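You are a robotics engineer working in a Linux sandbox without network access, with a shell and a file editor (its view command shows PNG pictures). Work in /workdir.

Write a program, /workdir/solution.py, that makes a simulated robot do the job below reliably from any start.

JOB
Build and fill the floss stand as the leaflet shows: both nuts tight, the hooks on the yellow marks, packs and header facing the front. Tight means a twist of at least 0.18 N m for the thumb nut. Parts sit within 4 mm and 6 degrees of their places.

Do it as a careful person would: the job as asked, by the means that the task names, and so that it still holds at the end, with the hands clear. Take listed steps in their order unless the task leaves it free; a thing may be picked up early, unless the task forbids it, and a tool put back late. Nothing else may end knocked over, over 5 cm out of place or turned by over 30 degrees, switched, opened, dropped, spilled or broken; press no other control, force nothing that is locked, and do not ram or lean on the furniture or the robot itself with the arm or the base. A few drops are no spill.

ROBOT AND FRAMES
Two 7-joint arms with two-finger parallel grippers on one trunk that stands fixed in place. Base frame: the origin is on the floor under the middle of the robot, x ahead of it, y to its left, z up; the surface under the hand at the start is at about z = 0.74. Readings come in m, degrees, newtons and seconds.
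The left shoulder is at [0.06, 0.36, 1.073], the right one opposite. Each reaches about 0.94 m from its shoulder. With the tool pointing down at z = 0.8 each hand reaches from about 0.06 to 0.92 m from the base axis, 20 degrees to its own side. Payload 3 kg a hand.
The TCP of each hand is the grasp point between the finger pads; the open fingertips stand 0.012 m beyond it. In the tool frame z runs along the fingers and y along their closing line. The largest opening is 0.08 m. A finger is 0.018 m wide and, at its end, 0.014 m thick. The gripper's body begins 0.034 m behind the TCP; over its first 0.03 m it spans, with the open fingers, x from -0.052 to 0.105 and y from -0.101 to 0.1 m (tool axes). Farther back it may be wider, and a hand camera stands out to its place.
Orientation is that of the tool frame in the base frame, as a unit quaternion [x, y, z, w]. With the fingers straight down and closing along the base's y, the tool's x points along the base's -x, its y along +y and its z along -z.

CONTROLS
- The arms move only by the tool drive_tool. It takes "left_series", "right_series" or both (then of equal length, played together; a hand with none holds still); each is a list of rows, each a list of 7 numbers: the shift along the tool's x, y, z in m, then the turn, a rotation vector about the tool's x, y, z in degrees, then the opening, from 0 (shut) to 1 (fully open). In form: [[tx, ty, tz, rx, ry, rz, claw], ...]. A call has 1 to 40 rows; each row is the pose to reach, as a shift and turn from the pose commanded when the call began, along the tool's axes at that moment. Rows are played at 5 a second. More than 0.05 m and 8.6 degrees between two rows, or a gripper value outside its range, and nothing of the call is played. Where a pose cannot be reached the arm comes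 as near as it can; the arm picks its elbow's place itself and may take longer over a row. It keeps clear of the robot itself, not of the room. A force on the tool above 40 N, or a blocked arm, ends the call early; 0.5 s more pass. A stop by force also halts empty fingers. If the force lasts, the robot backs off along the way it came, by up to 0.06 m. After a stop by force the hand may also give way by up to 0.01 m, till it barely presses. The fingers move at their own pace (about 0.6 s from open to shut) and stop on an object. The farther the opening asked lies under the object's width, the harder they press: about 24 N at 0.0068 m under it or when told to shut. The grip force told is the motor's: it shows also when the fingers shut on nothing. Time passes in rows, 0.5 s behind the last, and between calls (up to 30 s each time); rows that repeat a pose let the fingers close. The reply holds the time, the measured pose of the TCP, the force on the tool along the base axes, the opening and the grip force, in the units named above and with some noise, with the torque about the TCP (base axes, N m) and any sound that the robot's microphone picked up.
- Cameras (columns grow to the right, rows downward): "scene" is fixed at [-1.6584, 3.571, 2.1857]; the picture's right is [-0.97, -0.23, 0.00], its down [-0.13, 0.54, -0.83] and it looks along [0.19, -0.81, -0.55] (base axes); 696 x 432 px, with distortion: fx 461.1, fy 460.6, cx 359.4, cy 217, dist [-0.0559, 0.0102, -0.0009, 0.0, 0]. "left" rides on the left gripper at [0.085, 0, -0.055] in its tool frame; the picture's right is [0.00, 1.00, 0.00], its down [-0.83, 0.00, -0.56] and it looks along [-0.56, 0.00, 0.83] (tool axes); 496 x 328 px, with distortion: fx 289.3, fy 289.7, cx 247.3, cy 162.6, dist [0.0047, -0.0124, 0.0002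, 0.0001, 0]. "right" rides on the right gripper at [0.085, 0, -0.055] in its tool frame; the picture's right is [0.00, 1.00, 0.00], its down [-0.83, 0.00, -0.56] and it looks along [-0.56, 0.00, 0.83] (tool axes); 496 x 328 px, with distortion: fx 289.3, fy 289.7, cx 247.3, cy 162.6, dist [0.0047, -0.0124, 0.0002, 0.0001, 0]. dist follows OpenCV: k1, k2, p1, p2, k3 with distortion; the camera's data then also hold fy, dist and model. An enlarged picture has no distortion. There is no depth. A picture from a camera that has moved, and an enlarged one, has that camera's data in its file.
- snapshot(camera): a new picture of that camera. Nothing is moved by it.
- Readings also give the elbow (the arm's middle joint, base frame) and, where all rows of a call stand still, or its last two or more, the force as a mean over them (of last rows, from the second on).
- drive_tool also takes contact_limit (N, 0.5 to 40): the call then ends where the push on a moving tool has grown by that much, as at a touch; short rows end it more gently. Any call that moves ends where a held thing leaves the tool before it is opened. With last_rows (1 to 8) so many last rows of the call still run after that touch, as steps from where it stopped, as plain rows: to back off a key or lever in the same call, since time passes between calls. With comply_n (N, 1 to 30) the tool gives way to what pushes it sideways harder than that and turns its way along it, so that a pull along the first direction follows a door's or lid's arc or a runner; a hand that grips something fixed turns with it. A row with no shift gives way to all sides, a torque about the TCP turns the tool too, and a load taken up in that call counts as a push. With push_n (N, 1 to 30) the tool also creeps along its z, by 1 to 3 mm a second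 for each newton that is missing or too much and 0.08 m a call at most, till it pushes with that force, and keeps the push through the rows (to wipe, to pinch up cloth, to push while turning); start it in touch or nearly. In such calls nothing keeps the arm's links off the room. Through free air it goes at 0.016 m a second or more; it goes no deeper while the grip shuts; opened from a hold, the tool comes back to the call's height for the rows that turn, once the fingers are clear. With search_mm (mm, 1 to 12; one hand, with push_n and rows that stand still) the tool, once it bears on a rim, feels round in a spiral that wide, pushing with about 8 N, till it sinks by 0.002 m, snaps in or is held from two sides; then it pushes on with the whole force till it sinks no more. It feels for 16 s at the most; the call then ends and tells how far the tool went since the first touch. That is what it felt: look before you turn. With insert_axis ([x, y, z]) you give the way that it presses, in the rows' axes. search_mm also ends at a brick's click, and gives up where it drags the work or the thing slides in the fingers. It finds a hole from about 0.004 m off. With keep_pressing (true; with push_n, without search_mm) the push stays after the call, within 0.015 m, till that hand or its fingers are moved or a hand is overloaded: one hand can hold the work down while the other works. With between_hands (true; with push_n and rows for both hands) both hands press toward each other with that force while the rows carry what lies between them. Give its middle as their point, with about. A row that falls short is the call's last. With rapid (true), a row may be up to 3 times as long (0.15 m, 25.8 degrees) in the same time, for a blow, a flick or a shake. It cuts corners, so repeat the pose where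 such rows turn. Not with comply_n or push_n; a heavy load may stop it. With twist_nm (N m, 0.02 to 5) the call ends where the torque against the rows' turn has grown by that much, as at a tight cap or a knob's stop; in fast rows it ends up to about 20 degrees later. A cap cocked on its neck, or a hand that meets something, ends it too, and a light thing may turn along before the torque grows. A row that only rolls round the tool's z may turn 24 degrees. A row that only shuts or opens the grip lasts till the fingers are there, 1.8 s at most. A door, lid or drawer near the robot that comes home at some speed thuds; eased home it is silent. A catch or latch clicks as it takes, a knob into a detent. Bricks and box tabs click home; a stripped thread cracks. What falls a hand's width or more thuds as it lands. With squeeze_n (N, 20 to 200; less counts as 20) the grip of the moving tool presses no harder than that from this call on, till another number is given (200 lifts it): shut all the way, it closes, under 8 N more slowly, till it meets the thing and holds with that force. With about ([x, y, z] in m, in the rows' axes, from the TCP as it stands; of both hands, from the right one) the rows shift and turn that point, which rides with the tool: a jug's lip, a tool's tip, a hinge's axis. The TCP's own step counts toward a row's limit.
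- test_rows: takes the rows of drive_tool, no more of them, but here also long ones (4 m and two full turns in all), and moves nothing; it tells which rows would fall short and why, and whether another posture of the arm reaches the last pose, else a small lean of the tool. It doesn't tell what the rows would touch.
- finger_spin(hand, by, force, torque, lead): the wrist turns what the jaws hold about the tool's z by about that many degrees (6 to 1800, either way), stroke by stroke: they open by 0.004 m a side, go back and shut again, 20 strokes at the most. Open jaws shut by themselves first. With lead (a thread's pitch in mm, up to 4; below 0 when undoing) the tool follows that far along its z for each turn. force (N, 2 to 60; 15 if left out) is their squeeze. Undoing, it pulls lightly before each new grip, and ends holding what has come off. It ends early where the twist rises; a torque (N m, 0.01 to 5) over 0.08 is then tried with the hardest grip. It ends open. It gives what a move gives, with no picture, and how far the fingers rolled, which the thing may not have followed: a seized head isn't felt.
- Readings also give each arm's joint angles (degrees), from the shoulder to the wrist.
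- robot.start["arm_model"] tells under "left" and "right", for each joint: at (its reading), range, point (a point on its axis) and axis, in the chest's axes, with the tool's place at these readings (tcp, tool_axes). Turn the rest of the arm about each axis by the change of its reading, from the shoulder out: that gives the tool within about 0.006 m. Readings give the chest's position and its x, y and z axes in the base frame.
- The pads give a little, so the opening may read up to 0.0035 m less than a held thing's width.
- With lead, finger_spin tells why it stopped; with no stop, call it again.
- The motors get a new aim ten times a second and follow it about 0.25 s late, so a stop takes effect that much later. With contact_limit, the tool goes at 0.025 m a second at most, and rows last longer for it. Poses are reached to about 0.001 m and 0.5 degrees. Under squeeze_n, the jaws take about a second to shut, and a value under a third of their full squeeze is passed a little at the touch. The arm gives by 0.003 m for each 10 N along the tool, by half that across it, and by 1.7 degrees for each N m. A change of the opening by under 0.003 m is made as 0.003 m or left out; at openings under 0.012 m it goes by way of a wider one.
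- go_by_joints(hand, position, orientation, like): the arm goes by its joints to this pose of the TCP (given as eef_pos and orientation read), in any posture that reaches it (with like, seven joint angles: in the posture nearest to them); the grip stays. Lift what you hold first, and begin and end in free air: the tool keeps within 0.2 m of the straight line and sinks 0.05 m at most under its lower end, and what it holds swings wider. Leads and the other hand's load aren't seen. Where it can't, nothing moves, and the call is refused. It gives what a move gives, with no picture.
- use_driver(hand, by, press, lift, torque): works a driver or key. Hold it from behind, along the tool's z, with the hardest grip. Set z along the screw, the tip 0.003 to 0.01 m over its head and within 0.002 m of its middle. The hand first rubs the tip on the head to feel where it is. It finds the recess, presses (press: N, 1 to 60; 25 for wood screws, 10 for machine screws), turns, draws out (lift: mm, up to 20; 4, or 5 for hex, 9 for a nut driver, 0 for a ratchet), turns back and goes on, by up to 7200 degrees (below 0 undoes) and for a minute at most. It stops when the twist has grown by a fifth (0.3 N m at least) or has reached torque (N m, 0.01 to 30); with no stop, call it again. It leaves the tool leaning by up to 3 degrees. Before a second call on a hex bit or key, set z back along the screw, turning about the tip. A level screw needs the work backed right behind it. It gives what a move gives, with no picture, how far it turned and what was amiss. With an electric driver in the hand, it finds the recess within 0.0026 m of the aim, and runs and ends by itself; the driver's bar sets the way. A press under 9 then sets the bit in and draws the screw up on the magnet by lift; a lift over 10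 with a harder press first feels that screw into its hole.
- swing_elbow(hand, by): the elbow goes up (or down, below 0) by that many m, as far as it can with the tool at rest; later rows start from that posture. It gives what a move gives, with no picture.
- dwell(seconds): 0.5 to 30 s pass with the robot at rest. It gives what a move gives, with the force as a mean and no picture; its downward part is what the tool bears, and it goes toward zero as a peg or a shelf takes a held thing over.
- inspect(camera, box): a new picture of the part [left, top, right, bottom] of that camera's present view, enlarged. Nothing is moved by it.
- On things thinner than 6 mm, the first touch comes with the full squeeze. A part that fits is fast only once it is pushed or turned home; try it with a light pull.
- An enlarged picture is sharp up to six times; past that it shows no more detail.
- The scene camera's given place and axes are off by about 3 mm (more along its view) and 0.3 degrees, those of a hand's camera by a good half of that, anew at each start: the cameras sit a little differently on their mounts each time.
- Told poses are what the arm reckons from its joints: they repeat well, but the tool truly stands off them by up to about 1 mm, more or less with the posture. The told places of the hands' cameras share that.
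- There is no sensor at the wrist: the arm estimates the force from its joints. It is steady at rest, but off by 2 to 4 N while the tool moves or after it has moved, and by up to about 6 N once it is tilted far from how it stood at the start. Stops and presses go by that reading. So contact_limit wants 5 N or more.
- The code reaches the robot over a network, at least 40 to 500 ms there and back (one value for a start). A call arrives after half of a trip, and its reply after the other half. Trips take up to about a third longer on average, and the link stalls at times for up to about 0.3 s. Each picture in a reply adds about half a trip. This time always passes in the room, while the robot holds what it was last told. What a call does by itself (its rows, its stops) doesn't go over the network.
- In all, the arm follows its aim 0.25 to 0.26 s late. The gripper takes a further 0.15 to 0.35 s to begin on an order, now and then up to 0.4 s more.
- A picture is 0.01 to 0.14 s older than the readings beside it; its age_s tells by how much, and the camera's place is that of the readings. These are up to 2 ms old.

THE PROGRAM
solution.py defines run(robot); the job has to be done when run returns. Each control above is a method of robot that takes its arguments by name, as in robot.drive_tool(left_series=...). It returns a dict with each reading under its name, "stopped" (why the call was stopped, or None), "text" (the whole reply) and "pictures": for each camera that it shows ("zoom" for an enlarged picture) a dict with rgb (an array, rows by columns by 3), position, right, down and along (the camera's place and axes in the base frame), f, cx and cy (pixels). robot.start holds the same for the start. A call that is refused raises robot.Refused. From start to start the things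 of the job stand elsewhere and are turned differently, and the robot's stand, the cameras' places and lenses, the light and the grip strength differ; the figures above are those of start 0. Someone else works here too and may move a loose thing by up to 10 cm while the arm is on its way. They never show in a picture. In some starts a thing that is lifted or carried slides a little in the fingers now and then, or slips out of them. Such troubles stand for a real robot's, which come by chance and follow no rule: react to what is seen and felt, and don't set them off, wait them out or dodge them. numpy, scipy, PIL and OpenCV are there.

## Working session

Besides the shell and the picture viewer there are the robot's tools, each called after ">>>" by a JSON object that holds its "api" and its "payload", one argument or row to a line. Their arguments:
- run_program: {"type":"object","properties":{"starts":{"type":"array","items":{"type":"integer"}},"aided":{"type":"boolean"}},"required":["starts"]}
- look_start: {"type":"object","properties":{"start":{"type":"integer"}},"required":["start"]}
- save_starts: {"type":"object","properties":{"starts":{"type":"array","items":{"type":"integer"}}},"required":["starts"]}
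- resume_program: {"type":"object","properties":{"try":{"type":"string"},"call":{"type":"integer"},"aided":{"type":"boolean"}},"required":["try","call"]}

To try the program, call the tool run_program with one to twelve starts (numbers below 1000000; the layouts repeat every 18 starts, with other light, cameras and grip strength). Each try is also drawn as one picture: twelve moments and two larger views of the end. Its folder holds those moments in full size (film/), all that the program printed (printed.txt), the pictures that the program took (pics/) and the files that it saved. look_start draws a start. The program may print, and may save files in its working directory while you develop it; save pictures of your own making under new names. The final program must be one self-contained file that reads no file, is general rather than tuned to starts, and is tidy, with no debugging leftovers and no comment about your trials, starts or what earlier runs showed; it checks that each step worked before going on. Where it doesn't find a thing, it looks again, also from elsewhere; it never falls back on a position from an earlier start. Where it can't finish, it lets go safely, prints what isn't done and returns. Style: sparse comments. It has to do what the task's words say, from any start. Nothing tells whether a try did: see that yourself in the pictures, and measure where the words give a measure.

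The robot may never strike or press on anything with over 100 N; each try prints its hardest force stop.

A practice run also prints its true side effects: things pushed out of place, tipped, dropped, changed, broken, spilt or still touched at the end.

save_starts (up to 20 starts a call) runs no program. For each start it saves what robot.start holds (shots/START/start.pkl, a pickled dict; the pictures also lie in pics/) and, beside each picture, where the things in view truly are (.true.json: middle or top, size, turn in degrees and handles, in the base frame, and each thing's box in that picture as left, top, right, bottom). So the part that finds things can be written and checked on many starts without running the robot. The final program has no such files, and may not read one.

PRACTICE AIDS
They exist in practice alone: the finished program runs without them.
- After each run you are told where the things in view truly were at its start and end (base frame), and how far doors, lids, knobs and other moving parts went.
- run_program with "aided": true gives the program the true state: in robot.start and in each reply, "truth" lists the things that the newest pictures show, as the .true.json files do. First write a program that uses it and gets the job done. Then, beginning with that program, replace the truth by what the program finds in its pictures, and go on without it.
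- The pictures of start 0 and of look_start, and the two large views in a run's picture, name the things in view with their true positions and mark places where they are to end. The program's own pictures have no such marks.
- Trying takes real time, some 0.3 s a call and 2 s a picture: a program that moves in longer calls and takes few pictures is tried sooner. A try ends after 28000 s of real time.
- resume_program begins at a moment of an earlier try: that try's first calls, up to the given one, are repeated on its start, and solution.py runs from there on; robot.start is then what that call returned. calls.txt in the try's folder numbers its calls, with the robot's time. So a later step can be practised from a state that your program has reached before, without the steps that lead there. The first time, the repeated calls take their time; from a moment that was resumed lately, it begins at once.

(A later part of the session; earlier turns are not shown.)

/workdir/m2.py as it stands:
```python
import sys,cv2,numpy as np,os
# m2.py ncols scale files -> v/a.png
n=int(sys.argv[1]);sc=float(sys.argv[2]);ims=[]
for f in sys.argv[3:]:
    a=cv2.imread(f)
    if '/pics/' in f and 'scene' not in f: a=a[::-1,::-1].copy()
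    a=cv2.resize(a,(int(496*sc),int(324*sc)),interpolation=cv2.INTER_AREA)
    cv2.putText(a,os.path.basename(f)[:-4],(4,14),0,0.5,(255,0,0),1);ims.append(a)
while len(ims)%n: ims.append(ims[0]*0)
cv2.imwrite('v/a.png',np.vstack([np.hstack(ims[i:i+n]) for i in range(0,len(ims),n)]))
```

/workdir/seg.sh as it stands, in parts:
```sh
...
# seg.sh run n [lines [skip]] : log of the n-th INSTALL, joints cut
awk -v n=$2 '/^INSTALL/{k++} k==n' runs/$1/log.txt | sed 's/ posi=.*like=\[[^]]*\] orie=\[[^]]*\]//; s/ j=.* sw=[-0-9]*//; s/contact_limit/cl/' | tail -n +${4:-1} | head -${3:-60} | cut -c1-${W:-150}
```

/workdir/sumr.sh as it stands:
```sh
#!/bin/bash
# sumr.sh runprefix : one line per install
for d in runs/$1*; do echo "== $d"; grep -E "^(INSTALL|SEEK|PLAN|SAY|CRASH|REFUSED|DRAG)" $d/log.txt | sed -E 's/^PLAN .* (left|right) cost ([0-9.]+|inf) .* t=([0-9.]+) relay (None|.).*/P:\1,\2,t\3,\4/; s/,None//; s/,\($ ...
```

```bash
cd /workdir; ./sumr.sh 027
```

```text
== runs/027_start54

post #15 P:left,3.8,t15 !slip S 1-2 at 779 -77 832 up 0.0 -0.0 1.0 err -0 0 -2 tilt 0 P:right,0.4,t15 
post #67 P:left,0.8,t15 !slip S 3-4 at 764 124 832 up -0.0 -0.0 1.0 err -1 -1 -2 tilt 0 
bar #93 P:left,2.5,t16 !slip S 5-6 at 649 11 759 up -0.0 -0.0 1.0 err -2 -0 0 tilt 0 P:right,11.5,t16 
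nut #162 P:left,2.3,t27 !slip S 7-8 at 583 276 748 up 0.0 -0.0 -1.0 err -1 -0 0 tilt 180 P:left,12.9,t27.3 !met something at the nut S 9-12 at 582 276 748 up -0.0 -0.0 -1.0 err -2 0 0 tilt 180 P:left,13.4,t27.3 !met something at the nut S 13-31 NONE err -1 1 -0 tilt 180 !is not to be found S 32-33 at 583 276 748 up -0.0 0.0 -1.0 err -1 -0 0 tilt 180 P:left,13.5,t27.3 !met something at the nut SAY GIVEN UP nut 
nut #307 P:left,1.2,t27 !slip S 34-46 NONE err 16 -72 115 tilt 180 !is not to be found S 47-58 NONE err 16 -72 115 tilt 180 !is not to be found S 59-71 NONE err 16 -72 115 tilt 180 !is not to be found S 72-85 NONE err 16 -72 115 tilt 180 !is not to be found SAY GIVEN UP nut 
hook #556 P:right,4.7,t3 !slip S 86-87 at 616 128 751 up 0.2 -1.0 0.0 err -2 -1 -1 tilt 87 P:right,11.0,t3 
hook #611 P:left,5.1,t3 !slip S 88-89 at 617 85 748 up 0.1 1.0 -0.0 err -1 -0 0 tilt 90 P:left,5.2,t4,RELAY 
hook #671 P:left,4.5,t3 !slip S 90-91 at 680 85 766 up 0.1 -0.0 1.0 err -2 -1 -1 tilt 7 P:left,10.2,t4 
green pack #723 P:right,6.6,t1 !slip S 92-93 at 651 -322 808 up 0.1 -0.0 1.0 err 5 -3 0 tilt 5 P:right,6.7,t1 !did not go in P:right,9.3,t1 
blue pack #785 P:right,6.9,t1 !slip S 94-100 at 586 -96 751 up 1.0 0.0 0.0 err 3 -7 4 tilt 90 P:left,6.1,t56,RELAY !was not gripped S 101-102 at 555 -89 751 up 0.9 0.3 0.0 err -28 -0 4 tilt 90 !cannot be reached S 103-105 at 589 -87 751 up 0.9 -0.4 0.0 err 6 2 4 tilt 90 !cannot be reached S 106-108 at 628 -86 751 up 1.0 -0.1 -0.0 err 45 3 4 tilt 90 !cannot be reached SAY GIVEN UP blue pack 
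pink pack #880 P:right,6.6,t1 !slip S 109-110 at 594 -87 752 up 1.0 0.1 -0.0 err 246 115 745 tilt 90 P:right,14.2,t56,RELAY !hand has no free way S 111-112 at 594 -87 751 up 1.0 0.1 -0.0 err 246 115 744 tilt 90 !cannot be reached S 113-119 at 597 -87 755 up 1.0 -0.1 -0.0 err 249 115 748 tilt 90 P:right,10.3,t56,RELAY !was not gripped S 120-131 at 556 -84 742 up 1.0 -0.0 0.0 err 208 118 735 tilt 90 !cannot be reached SAY GIVEN UP pink pack 
header #1012 P:right,2.8,t2.5 !slip S 132-133 at 872 -223 760 up -0.9 -0.0 -0.4 err 1 -0 1 tilt 113 !cannot be reached S 134-135 at 872 -223 760 up -0.9 -0.0 -0.4 err 1 -0 1 tilt 113 !cannot be reached S 136-137 at 870 -254 760 up -0.9 -0.0 -0.4 err -1 -31 1 tilt 113 !cannot be reached S 138-139 at 871 -223 760 up -0.9 -0.0 -0.4 err 0 -0 1 tilt 113 !cannot be reached SAY GIVEN UP header 

== runs/027_start56

post #15 P:left,4.8,t15 !slip S 1-2 at 772 -101 832 up 0.0 -0.0 1.0 err -0 -2 -2 tilt 0 P:right,0.4,t15 
post #68 P:left,0.5,t15 !slip S 3-4 at 822 226 825 up -0.0 -0.0 1.0 err -0 -1 -1 tilt 0 P:left,0.4,t15 
bar #119 P:right,2.3,t16 !slip S 5-6 at 711 -29 766 up -0.0 -0.0 1.0 err 0 -2 -1 tilt 0 P:right,3.7,t16 
nut #175 P:left,4.8,t27 !slip S 7-8 at 764 389 754 up -1.0 0.1 0.2 err 2 4 -1 tilt 101 P:left,8.2,t27.3 !slip S 9-10 at 769 343 748 up 0.0 0.0 1.0 err 0 -1 0 tilt 0 P:left,2.4,t27 
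nut #245 P:left,3.6,t27 !slip S 11-12 at 796 329 748 up 0.0 0.0 1.0 err -0 -1 0 tilt 0 P:left,1.0,t27 P:right,2.7,t27 
hook #317 P:left,6.8,t3 !slip S 13-14 at 632 271 774 up 0.5 -0.0 0.9 err 0 -0 -1 tilt 31 P:right,4.4,t3 
hook #369 P:left,4.8,t3 !slip S 15-16 at 685 37 767 up 0.1 -0.0 1.0 err -1 -0 -0 tilt 6 P:right,7.8,t4 
hook #421 P:left,4.2,t3 !slip S 17-22 at 794 207 778 up -0.8 -0.0 -0.6 err 0 -1 0 tilt 129 P:left,2.2,t4,RELAY 
green pack #500 P:right,6.6,t1 !slip S 23-36 at 844 -351 778 up -1.0 -0.1 0.1 err 576 -35 771 tilt 90 P:right,11.5,t51,RELAY !was not gripped S 37-38 at 840 -322 771 up -0.9 0.5 0.1 err 572 -6 764 tilt 90 !cannot be reached S 39-40 at 849 -323 770 up -1.0 0.1 0.0 err 581 -7 763 tilt 90 !cannot be reached S 41-46 at 847 -296 771 up -0.9 -0.4 0.2 err 579 20 764 tilt 90 !cannot be reached SAY GIVEN UP green pack 
blue pack #625 P:right,6.6,t1 !slip S 47-56 at 557 -256 745 up 1.0 0.1 -0.0 err 349 120 738 tilt 90 !cannot be reached S 57-58 at 555 -285 749 up 1.0 0.1 -0.1 err 347 91 742 tilt 90 !cannot be reached S 59-60 at 554 -340 751 up 1.0 0.2 -0.1 err 346 36 744 tilt 90 P:right,16.4,t56,RELAY !met something at the blue pack S 61-62 at 552 -316 750 up 1.0 -0.1 0.1 err 344 60 743 tilt 90 !cannot be reached SAY GIVEN UP blue pack 
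pink pack #714 P:left,6.0,t1 !slip S 63-64 at 554 -145 755 up 1.0 0.0 0.0 err -0 -0 8 tilt 90 P:left,5.3,t56,RELAY !was not gripped S 65-66 at 556 -142 750 up 1.0 -0.2 0.0 err 2 2 3 tilt 90 P:right,7.8,t56,RELAY !was not gripped S 67-68 at 586 -143 746 up 1.0 -0.2 0.0 err 28 -0 1 tilt 90 !cannot be reached S 69-70 at 559 -140 746 up 1.0 0.2 -0.0 err 1 3 1 tilt 90 !cannot be reached SAY GIVEN UP pink pack 
header #791 P:right,2.2,t2.5 !slip S 71-72 at 832 -326 783 up 0.0 0.0 1.0 err -0 -1 -1 tilt 0 P:right,2.2,t2.5 !hand has no free way P:right,0.6,t2.5 !hand has no free way P:right,0.6,t2.5 !hand has no free way P:right,0.6,t2.5 !hand has no free way SAY GIVEN UP header 

== runs/027_start58

post #16 P:left,4.8,t15 !slip S 1-3 at 765 -125 832 up 0.0 0.0 1.0 err 0 -0 -2 tilt 0 
post #50 P:left,0.8,t15 !slip S 4-16 at 765 241 748 up -1.0 0.0 0.0 err -0 -0 1 tilt 90 P:left,7.5,t15,RELAY 
bar #172 P:left,2.3,t16 !slip S 17-18 at 611 -26 748 up -1.0 0.0 -0.0 err 1 -0 0 tilt 90 P:left,5.3,t20 
nut #226 P:left,2.4,t27 !slip S 19-20 at 774 363 754 up -1.0 0.3 0.0 err 0 1 -0 tilt 90 P:left,4.0,t27.3 SAY Trying again: there is no room to put the nut down P:left,0.0,t27.3 SAY Trying again: there is no room to put the nut down P:left,0.0,t27.3 SAY Trying again: there is no room to put the nut down P:left,0.0,t27.3 SAY Trying again: there is no room to put the nut down SAY GIVEN UP nut 
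nut #261 P:left,4.5,t27 SAY Trying again: there is no room to put the nut down S 21-22 at 822 350 748 up -0.0 -0.0 1.0 err 0 0 0 tilt 0 P:left,4.5,t27 SAY Trying again: there is no room to put the nut down S 23-24 at 822 350 748 up 0.0 -0.0 1.0 err -0 0 0 tilt 0 P:left,4.5,t27 SAY Trying again: there is no room to put the nut down S 25-32 at 822 350 748 up -0.0 0.0 1.0 err -0 0 0 tilt 0 P:left,4.2,t27 SAY Trying again: there is no room to put the nut down S 33-52 NONE err -0 0 0 tilt 0 !is not to be found SAY GIVEN
hook #396 P:left,7.0,t3 !slip S 53-54 at 668 61 764 up 0.2 -0.0 1.0 err -1 -0 -2 tilt 9 P:right,8.3,t4 
hook #446 P:left,5.1,t3 !slip S 55-56 at 658 257 774 up 0.5 -0.0 0.8 err 0 -1 -1 tilt 31 P:right,4.1,t3 
hook #495 P:left,4.4,t3 !slip S 57-58 at 665 96 765 up 0.2 0.0 1.0 err -1 -0 0 tilt 9 P:right,6.0,t4 !slip S 59-60 at 659 95 765 up 0.2 -0.0 1.0 err -2 1 1 tilt 11 P:left,5.4,t4 
green pack #571 P:right,6.0,t1 !slip S 61-62 at 582 -209 750 up 0.9 -0.3 -0.0 err 6 55 3 tilt 90 !cannot be reached S 63-66 at 588 -269 753 up 1.0 -0.0 -0.2 err 12 -5 6 tilt 90 P:right,6.2,t56,RELAY !is not where it was S 67-74 at 872 -302 781 up -0.9 -0.4 -0.2 err 296 -38 34 tilt 90 !cannot be reached S 75-81 at 896 -271 771 up -1.0 -0.3 -0.0 err 320 -7 24 tilt 90 !cannot be reached SAY GIVEN UP green pack 
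blue pack #681 P:right,6.1,t1 !slip S 82-85 at 544 -44 753 up 1.0 0.0 -0.2 err 10 -0 6 tilt 90 P:left,5.5,t56,RELAY !is not where it was S 86-106 NONE err 10 -0 6 tilt 90 !is not to be found S 107-110 at 542 -44 751 up 1.0 -0.0 0.2 err 8 -0 4 tilt 90 P:left,7.1,t56,RELAY !is not where it was S 111-129 NONE err 8 -0 4 tilt 90 !is not to be found SAY GIVEN UP blue pack 
pink pack #951 P:right,6.2,t1 !slip S 130-131 at 731 -223 800 up 0.0 0.0 1.0 err 8 -0 -0 tilt 2 P:right,6.3,t1 
header #997 P:right,2.3,t2.5 !slip S 132-133 at 910 -314 755 up -0.9 -0.0 -0.3 err 1 -1 1 tilt 108 !cannot be reached S 134-135 at 910 -314 755 up -0.9 -0.0 -0.3 err 1 -1 1 tilt 108 !cannot be reached S 136-137 at 910 -314 755 up -0.9 -0.0 -0.3 err 1 -1 1 tilt 108 !cannot be reached S 138-143 at 891 -302 777 up 0.9 0.1 0.4 err -18 11 23 tilt 108 !cannot be reached SAY GIVEN UP header 

== runs/027_start60

post #15 P:left,4.5,t15 !slip S 1-2 at 838 48 825 up -0.0 -0.0 1.0 err -1 -1 -1 tilt 0 P:left,1.7,t15 
post #63 P:left,1.0,t15 !slip S 3-4 at 919 234 830 up 0.0 0.0 1.0 err 0 -0 -1 tilt 0 P:left,1.1,t15 
bar #114 P:right,2.5,t16 !slip S 5-6 at 576 -17 759 up 0.0 -0.0 1.0 err -1 -1 0 tilt 0 P:right,2.5,t16 
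nut #165 P:left,2.8,t27 !slip S 7-8 at 747 292 748 up 0.0 0.0 1.0 err -1 -0 0 tilt 0 P:left,2.8,t27 
nut #221 P:left,0.6,t27 !is not where it was S 9-10 at 730 524 748 up 0.0 -0.0 1.0 err 0 -1 0 tilt 0 P:left,0.6,t27 !slip S 11-12 at 584 261 748 up -0.0 0.0 -1.0 err -181 136 -168 tilt 0 P:left,13.7,t27.3,RELAY !met something at the nut S 13-14 at 583 261 748 up -0.0 0.0 -1.0 err -182 136 -168 tilt 0 P:left,12.6,t27.3,RELAY 
hook #312 P:left,6.9,t3 !slip S 15-16 at 582 157 760 up 0.1 -0.0 1.0 err -1 0 1 tilt 5 P:right,2.4,t3 
hook #365 P:left,5.3,t3 !slip S 17-37 NONE err 30 -141 151 tilt 5 !is not to be found S 38-59 NONE err 30 -141 151 tilt 5 !is not to be found S 60-79 NONE err 30 -141 151 tilt 5 !is not to be found S 80-100 NONE err 30 -141 151 tilt 5 !is not to be found SAY GIVEN UP hook 
hook #770 P:left,4.9,t3 !slip S 101-106 at 621 217 773 up 0.5 -0.0 0.9 err -1 1 -2 tilt 31 P:right,4.7,t3 
green pack #843 P:right,6.7,t1 !slip S 107-122 at 809 -294 773 up -1.0 -0.1 -0.3 err 343 -154 766 tilt 90 P:right,12.2,t44,RELAY !is not where it was S 123-126 at 809 -337 785 up -1.0 0.0 0.2 err 343 -197 778 tilt 90 P:right,7.7,t44 !is not where it was S 127-128 at 821 -327 763 up -1.0 0.1 0.0 err 355 -187 756 tilt 90 P:right,6.2,t51,RELAY !was not gripped S 129-130 at 825 -347 763 up 1.0 -0.0 -0.0 err 359 -207 756 tilt 90 !cannot be reached SAY GIVEN UP green pack 
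pink pack #993 P:right,6.8,t1 !slip S 131-132 at 582 -222 756 up 1.0 0.0 -0.1 err -0 -0 7 tilt 96 P:right,5.5,t56,RELAY !was not gripped S 133-137 at 583 -220 752 up 1.0 -0.2 -0.1 err 0 2 3 tilt 95 P:right,7.5,t56,RELAY !was not gripped S 138-144 at 555 -245 753 up 0.9 0.4 -0.0 err -33 -31 4 tilt 96 !cannot be reached S 145-149 at 587 -216 753 up 1.0 -0.2 -0.1 err -1 -2 4 tilt 96 P:right,7.6,t56,RELAY !is not where it was SAY GIVEN UP pink pack 
header #1111 P:right,1.6,t2.5 !slip S 150-151 at 797 -323 792 up 0.0 -0.1 1.0 err -0 -1 -0 tilt 6 P:right,1.3,t2.5 
```

```bash
cd /workdir
for f in runs/0{15,16,17,18,19,2[0-6]}_*/log.txt; do grep -B2 "left the tool" $f | grep -v fit | sed 's/ j=.* sw=[-0-9]*//; s/(right hand).*//; s/(left hand).*//' | sed "s|^|${f:5:11} |" | cut -c1-110; done | grep -v -- "--$"
```

```text
015_start6/ #20 dr l1  893.7 173.4 872.9 F=0 1 0 w=15.0 
015_start6/ #21 dr l6  893.8 173.8 917.9 F=1 1 1 w=14.6 
015_start6/ #22 dr l17  771.3 -105.7 947.2 F=0 2 0 w=0.0 STOP row 16 
015_start6/ CRASH Trouble('the left hand was held up: stopped in row 16 
020_start4/ #204 dr l1  701.6 299.9 798.5 F=0 1 1 w=2.9 
020_start4/ #205 dr l5  699.2 299.9 833.4 F=2 0 -2 w=0.0 
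020_start4/ #206 dr l22  699.0 297.3 834.5 F=1 0 -1 w=0.0 STOP row 1 
020_start4/ CRASH Trouble('the left hand was held up: stopped in row 1 
020_start5/ #126 dr l1  739.4 417.4 757.5 F=0 -0 -0 w=26.5 
020_start5/ #127 dr l4  739.1 417.1 788.2 F=0 -1 -0 w=26.5 
020_start5/ #128 dr l24  596.3 329.8 822.1 F=-0 0 -1 w=0.0 STOP row 10 
020_start5/ CRASH Trouble('the left hand was held up: stopped in row 10 
022_start10 #77 dr l10 cont=30 592.4 -16.3 802.9 F=0 -2 -0 w=15.6 
022_start10 #78 dr r1  680.3 -460.6 1100.1 F=1 0 -0 w=80.0 
022_start10 #79 dr l12  692.9 19.8 930.6 F=1 -1 -0 w=0.0 STOP row 8 
022_start2/ #263 dr l1  718.0 358.3 797.9 F=-1 1 1 w=3.1 
022_start2/ #264 dr l7 cont=30 715.3 359.7 832.0 F=-1 0 -2 w=3.1 
022_start2/ #265 dr l19  708.1 93.5 1020.7 F=0 1 1 w=0.0 STOP row 16 
022_start2/ #280 dr l1  694.7 118.6 787.2 F=1 4 -0 w=19.1 
022_start2/ #281 dr l1  695.0 118.9 787.4 F=1 4 -0 w=3.1 
022_start2/ #282 dr l7 cont=30 691.5 119.3 812.7 F=0 4 -2 w=0.0 STOP row 6 
022_start2/ #299 dr l1  695.0 122.1 786.7 F=2 4 -1 w=19.1 
022_start2/ #300 dr l1  694.9 121.0 786.6 F=2 4 -1 w=3.1 
022_start2/ #301 dr l7 cont=30 690.0 121.7 820.9 F=0 3 -2 w=0.0 STOP row 7 
023_start2/ #2 dr r11  605.1 -35.7 918.7 F=0 -1 2 w=42.7 
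023_start2/ #4 dr l2 cont=30 694.8 118.8 797.9 F=1 3 -3 w=3.1 
023_start2/ #6 dr l2 cont=30 694.6 119.0 807.8 F=0 3 -3 w=0.0 STOP row 2 
026_start48 #343 dr r1  785.4 -286.5 819.4 F=5 -2 1 w=19.5 
026_start48 #344 dr r1  785.6 -286.5 819.5 F=5 -2 1 w=2.9 
026_start48 #345 dr r6 cont=30 785.3 -286.2 849.1 F=2 -1 -0 w=0.0 STOP row 6 
```

```bash
cd /workdir && for f in runs/027_*/log.txt; do awk -v f=${f:14:2} '/^INSTALL/{n=$2} /injected/{printf "%s %s %s %s %s | ", f, n, $4, $5, $6} END{print ""}' $f; done; grep -A22 "^INSTALL header" runs/027_start56/log.txt | grep -v fit | sed 's/ sw=.*//' | tail -8| cut -c1-120; grep -B6 -m2 "no free way" runs/027_start56/log.txt | grep -v fit| cut -c1-120;  grep -B12 -m1 "met something" runs/027_start54/log.txt | cut -c1-140; grep -B4 -m1 "no room" runs/027_start58/log.txt | cut -c1-140
```

```text
54 post 777.7 -79.3 946.6 | 54 post 761.4 125.0 947.6 | 54 bar 643.5 12.3 886.2 | 54 nut 627.5 253.4 966.4 | 54 nut 600.2 204.6 874.5 | 54 hook 659.8 93.0 950.7 | 54 hook 736.4 62.7 1007.6 | 54 hook 716.4 90.1 974.2 | 54 green 646.2 -341.2 886.0 | 54 blue 606.8 -215.9 917.3 | 54 pink 618.3 -139.1 911.9 | 54 header 823.8 -270.5 955.0 | 
56 post 770.5 -102.4 948.8 | 56 post 820.7 225.3 929.4 | 56 bar 711.0 -28.3 952.0 | 56 nut 820.7 310.1 854.5 | 56 nut 793.3 330.7 849.7 | 56 hook 659.5 255.3 855.9 | 56 hook 719.1 37.6 1024.5 | 56 hook 712.1 302.4 876.7 | 56 green 525.6 -328.0 906.3 | 56 blue 480.7 -390.8 916.8 | 56 pink 602.1 -126.9 914.9 | 56 header 829.9 -375.6 849.2 | 
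58 post 764.9 -126.4 947.7 | 58 post 771.3 138.8 944.4 | 58 bar 656.9 -23.3 885.4 | 58 nut 759.0 369.1 827.4 | 58 hook 700.9 62.4 985.9 | 58 hook 697.8 260.2 863.0 | 58 hook 700.3 95.6 983.6 | 58 green 655.1 -233.5 917.3 | 58 blue 616.5 -72.1 915.7 | 58 pink 728.4 -242.6 886.2 | 58 header 848.6 -344.1 892.1 | 
60 post 836.9 45.0 947.4 | 60 post 919.0 233.7 918.9 | 60 bar 588.4 -15.4 802.6 | 60 nut 750.6 293.7 817.8 | 60 nut 596.9 227.9 850.4 | 60 hook 672.2 174.4 935.9 | 60 hook 656.1 214.2 948.0 | 60 hook 659.8 227.6 934.4 | 60 green 591.2 -103.5 912.0 | 60 pink 651.0 -255.1 891.7 | 60 header 803.0 -357.6 894.4 | 
#804 dr r6 cont=30 829.9 -375.7 849.1 F=-1 0 -0 w=3.0 j=-4 57 0 63 16 61 -100
#805 dr r24  829.9 -375.6 849.2 F=-1 0 -0 w=0.0 j=-4 57 0 63 17 61 -100
SAY Trying again: the header slipped out of the fingers
#806 dr r1  829.9 -375.7 849.2 F=-1 0 -0 w=17.9 j=-4 57 0 63 17 61 -100
#807 dr r11 cont=15 828.7 -388.2 898.2 F=0 1 -0 w=17.9 j=-5 53 0 63 16 65 -100
#808 dr r14  754.7 -428.3 1047.4 F=1 1 -1 w=17.9 j=10 38 -23 67 12 87 -14
#809 go r0  754.7 -427.8 1047.5 F=0 1 1 w=17.9 j=-5 36 0 67 -2 86 -8
#811 dr r5  746.5 -232.0 1048.5 F=0 0 1 w=17.9 j=7 37 4 67 -1 86 9
#820 dr r1  830.0 -384.0 849.1 F=-0 2 -0 w=17.9 j=-4 58 -1 62 18 62 -101 sw=3 
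#821 dr r7 cont=10 830.4 -374.6 819.9 F=-1 0 1 w=17.9 j=-4 60 -1 62 18 60 -101 sw=3 
#822 dr r1  830.3 -374.8 818.6 F=-0 1 2 w=17.9 j=-4 60 -0 62 18 60 -101 sw=3 
#823 dr r1  830.3 -374.8 818.7 F=-0 2 2 w=3.0 j=-4 60 -0 62 18 60 -101 sw=3 
#824 dr r6 cont=30 829.8 -374.8 848.2 F=0 -0 -0 w=3.0 j=-4 57 -0 63 18 62 -100 sw=3 
SAY Trying again: the right hand has no free way
PLAN header right cost 0.6 at [ -0. -50.  76.] z [ 0.    0.26 -0.97] t=2.5 relay None 0s
SAY Trying again: the right hand has no free way
#180 dr l9  566.0 365.1 1048.5 F=2 -2 -1 w=42.9 j=2 -0 -2 120 -2 70 -10 sw=0 
#182 dr l6  528.5 171.1 1047.4 F=0 -2 1 w=42.9 j=12 -0 9 121 2 70 10 sw=-0 
   rank7 nut 1s [0.68 at 582 275 747 up -0.0 -0.0 -1.0] [0.68 at 582 275 747 up 0.0 0.0 -1.0] [0.67 at 582 275 747 up 0.0 -0.0 -1.0]
#184 dr l5  504.8 216.0 915.4 F=1 -1 1 w=42.9 j=10 1 8 143 0 36 8 sw=0 
#186 dr l5  527.5 353.8 915.4 F=-1 -1 -1 w=42.9 j=2 1 -1 143 -0 35 -8 sw=0 
   rank8 nut 2s [0.54 at 583 276 747 up 0.0 -0.0 -1.0] [0.53 at 583 276 747 up -0.0 0.0 -1.0] [0.53 at 583 276 747 up 0.0 0.0 -1.0]
SEEK nut from 628 253 957 ranks 7-8 at 583 276 748 up 0.0 -0.0 -1.0 err -1 -0 0 tilt 180
PLAN nut left cost 12.9 at [ 0.   0.  -1.5] z [0. 0. 1.] t=27.3 relay None 1s
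#188 dr l5  583.4 276.4 808.8 F=-1 -2 0 w=42.9 j=7 24 2 130 -3 27 -19 sw=1 
   fit53 NUT q=0.61 d=0.2 0.6 -0.1 r=0.1 0.1 -0.2 at=583.0 276.1 756.2
#190 dr l1  583.3 274.6 789.5 F=-1 0 -1 w=42.9 j=7 27 2 129 -4 25 -19 sw=1 
#191 dr l7 cont=10 583.6 275.7 777.8 F=0 -1 4 w=43.1 j=8 29 2 129 -4 23 -19 sw=1 STOP row 5 (left hand): touch
SAY Trying again: the fingers met something at the nut
#257 dr l1  777.6 364.0 764.8 F=-0 1 -1 w=42.7 j=-7 60 7 70 7 60 -7 sw=5 
#258 dr l1  779.1 364.1 765.2 F=-2 -2 -2 w=42.7 j=-8 61 7 68 7 61 -7 sw=5 
#259 dr l1  779.4 364.3 764.9 F=-2 -1 0 w=26.7 j=-8 61 7 68 7 61 -7 sw=5 
#260 dr l6 cont=30 779.0 364.2 794.9 F=-2 1 -3 w=26.7 j=-8 57 7 70 7 63 -7 sw=5 
SAY Trying again: there is no room to put the nut down
```

```bash
cd /workdir && python3 m2.py 3 1.0 runs/027_start56/rank63_0.jpg runs/027_start56/rank64_0.jpg runs/027_start58/rank62_0.jpg runs/027_start60/rank132_1.jpg runs/027_start54/rank132_0.jpg runs/027_start58/rank133_0.jpg
```

```text
(no output)
```

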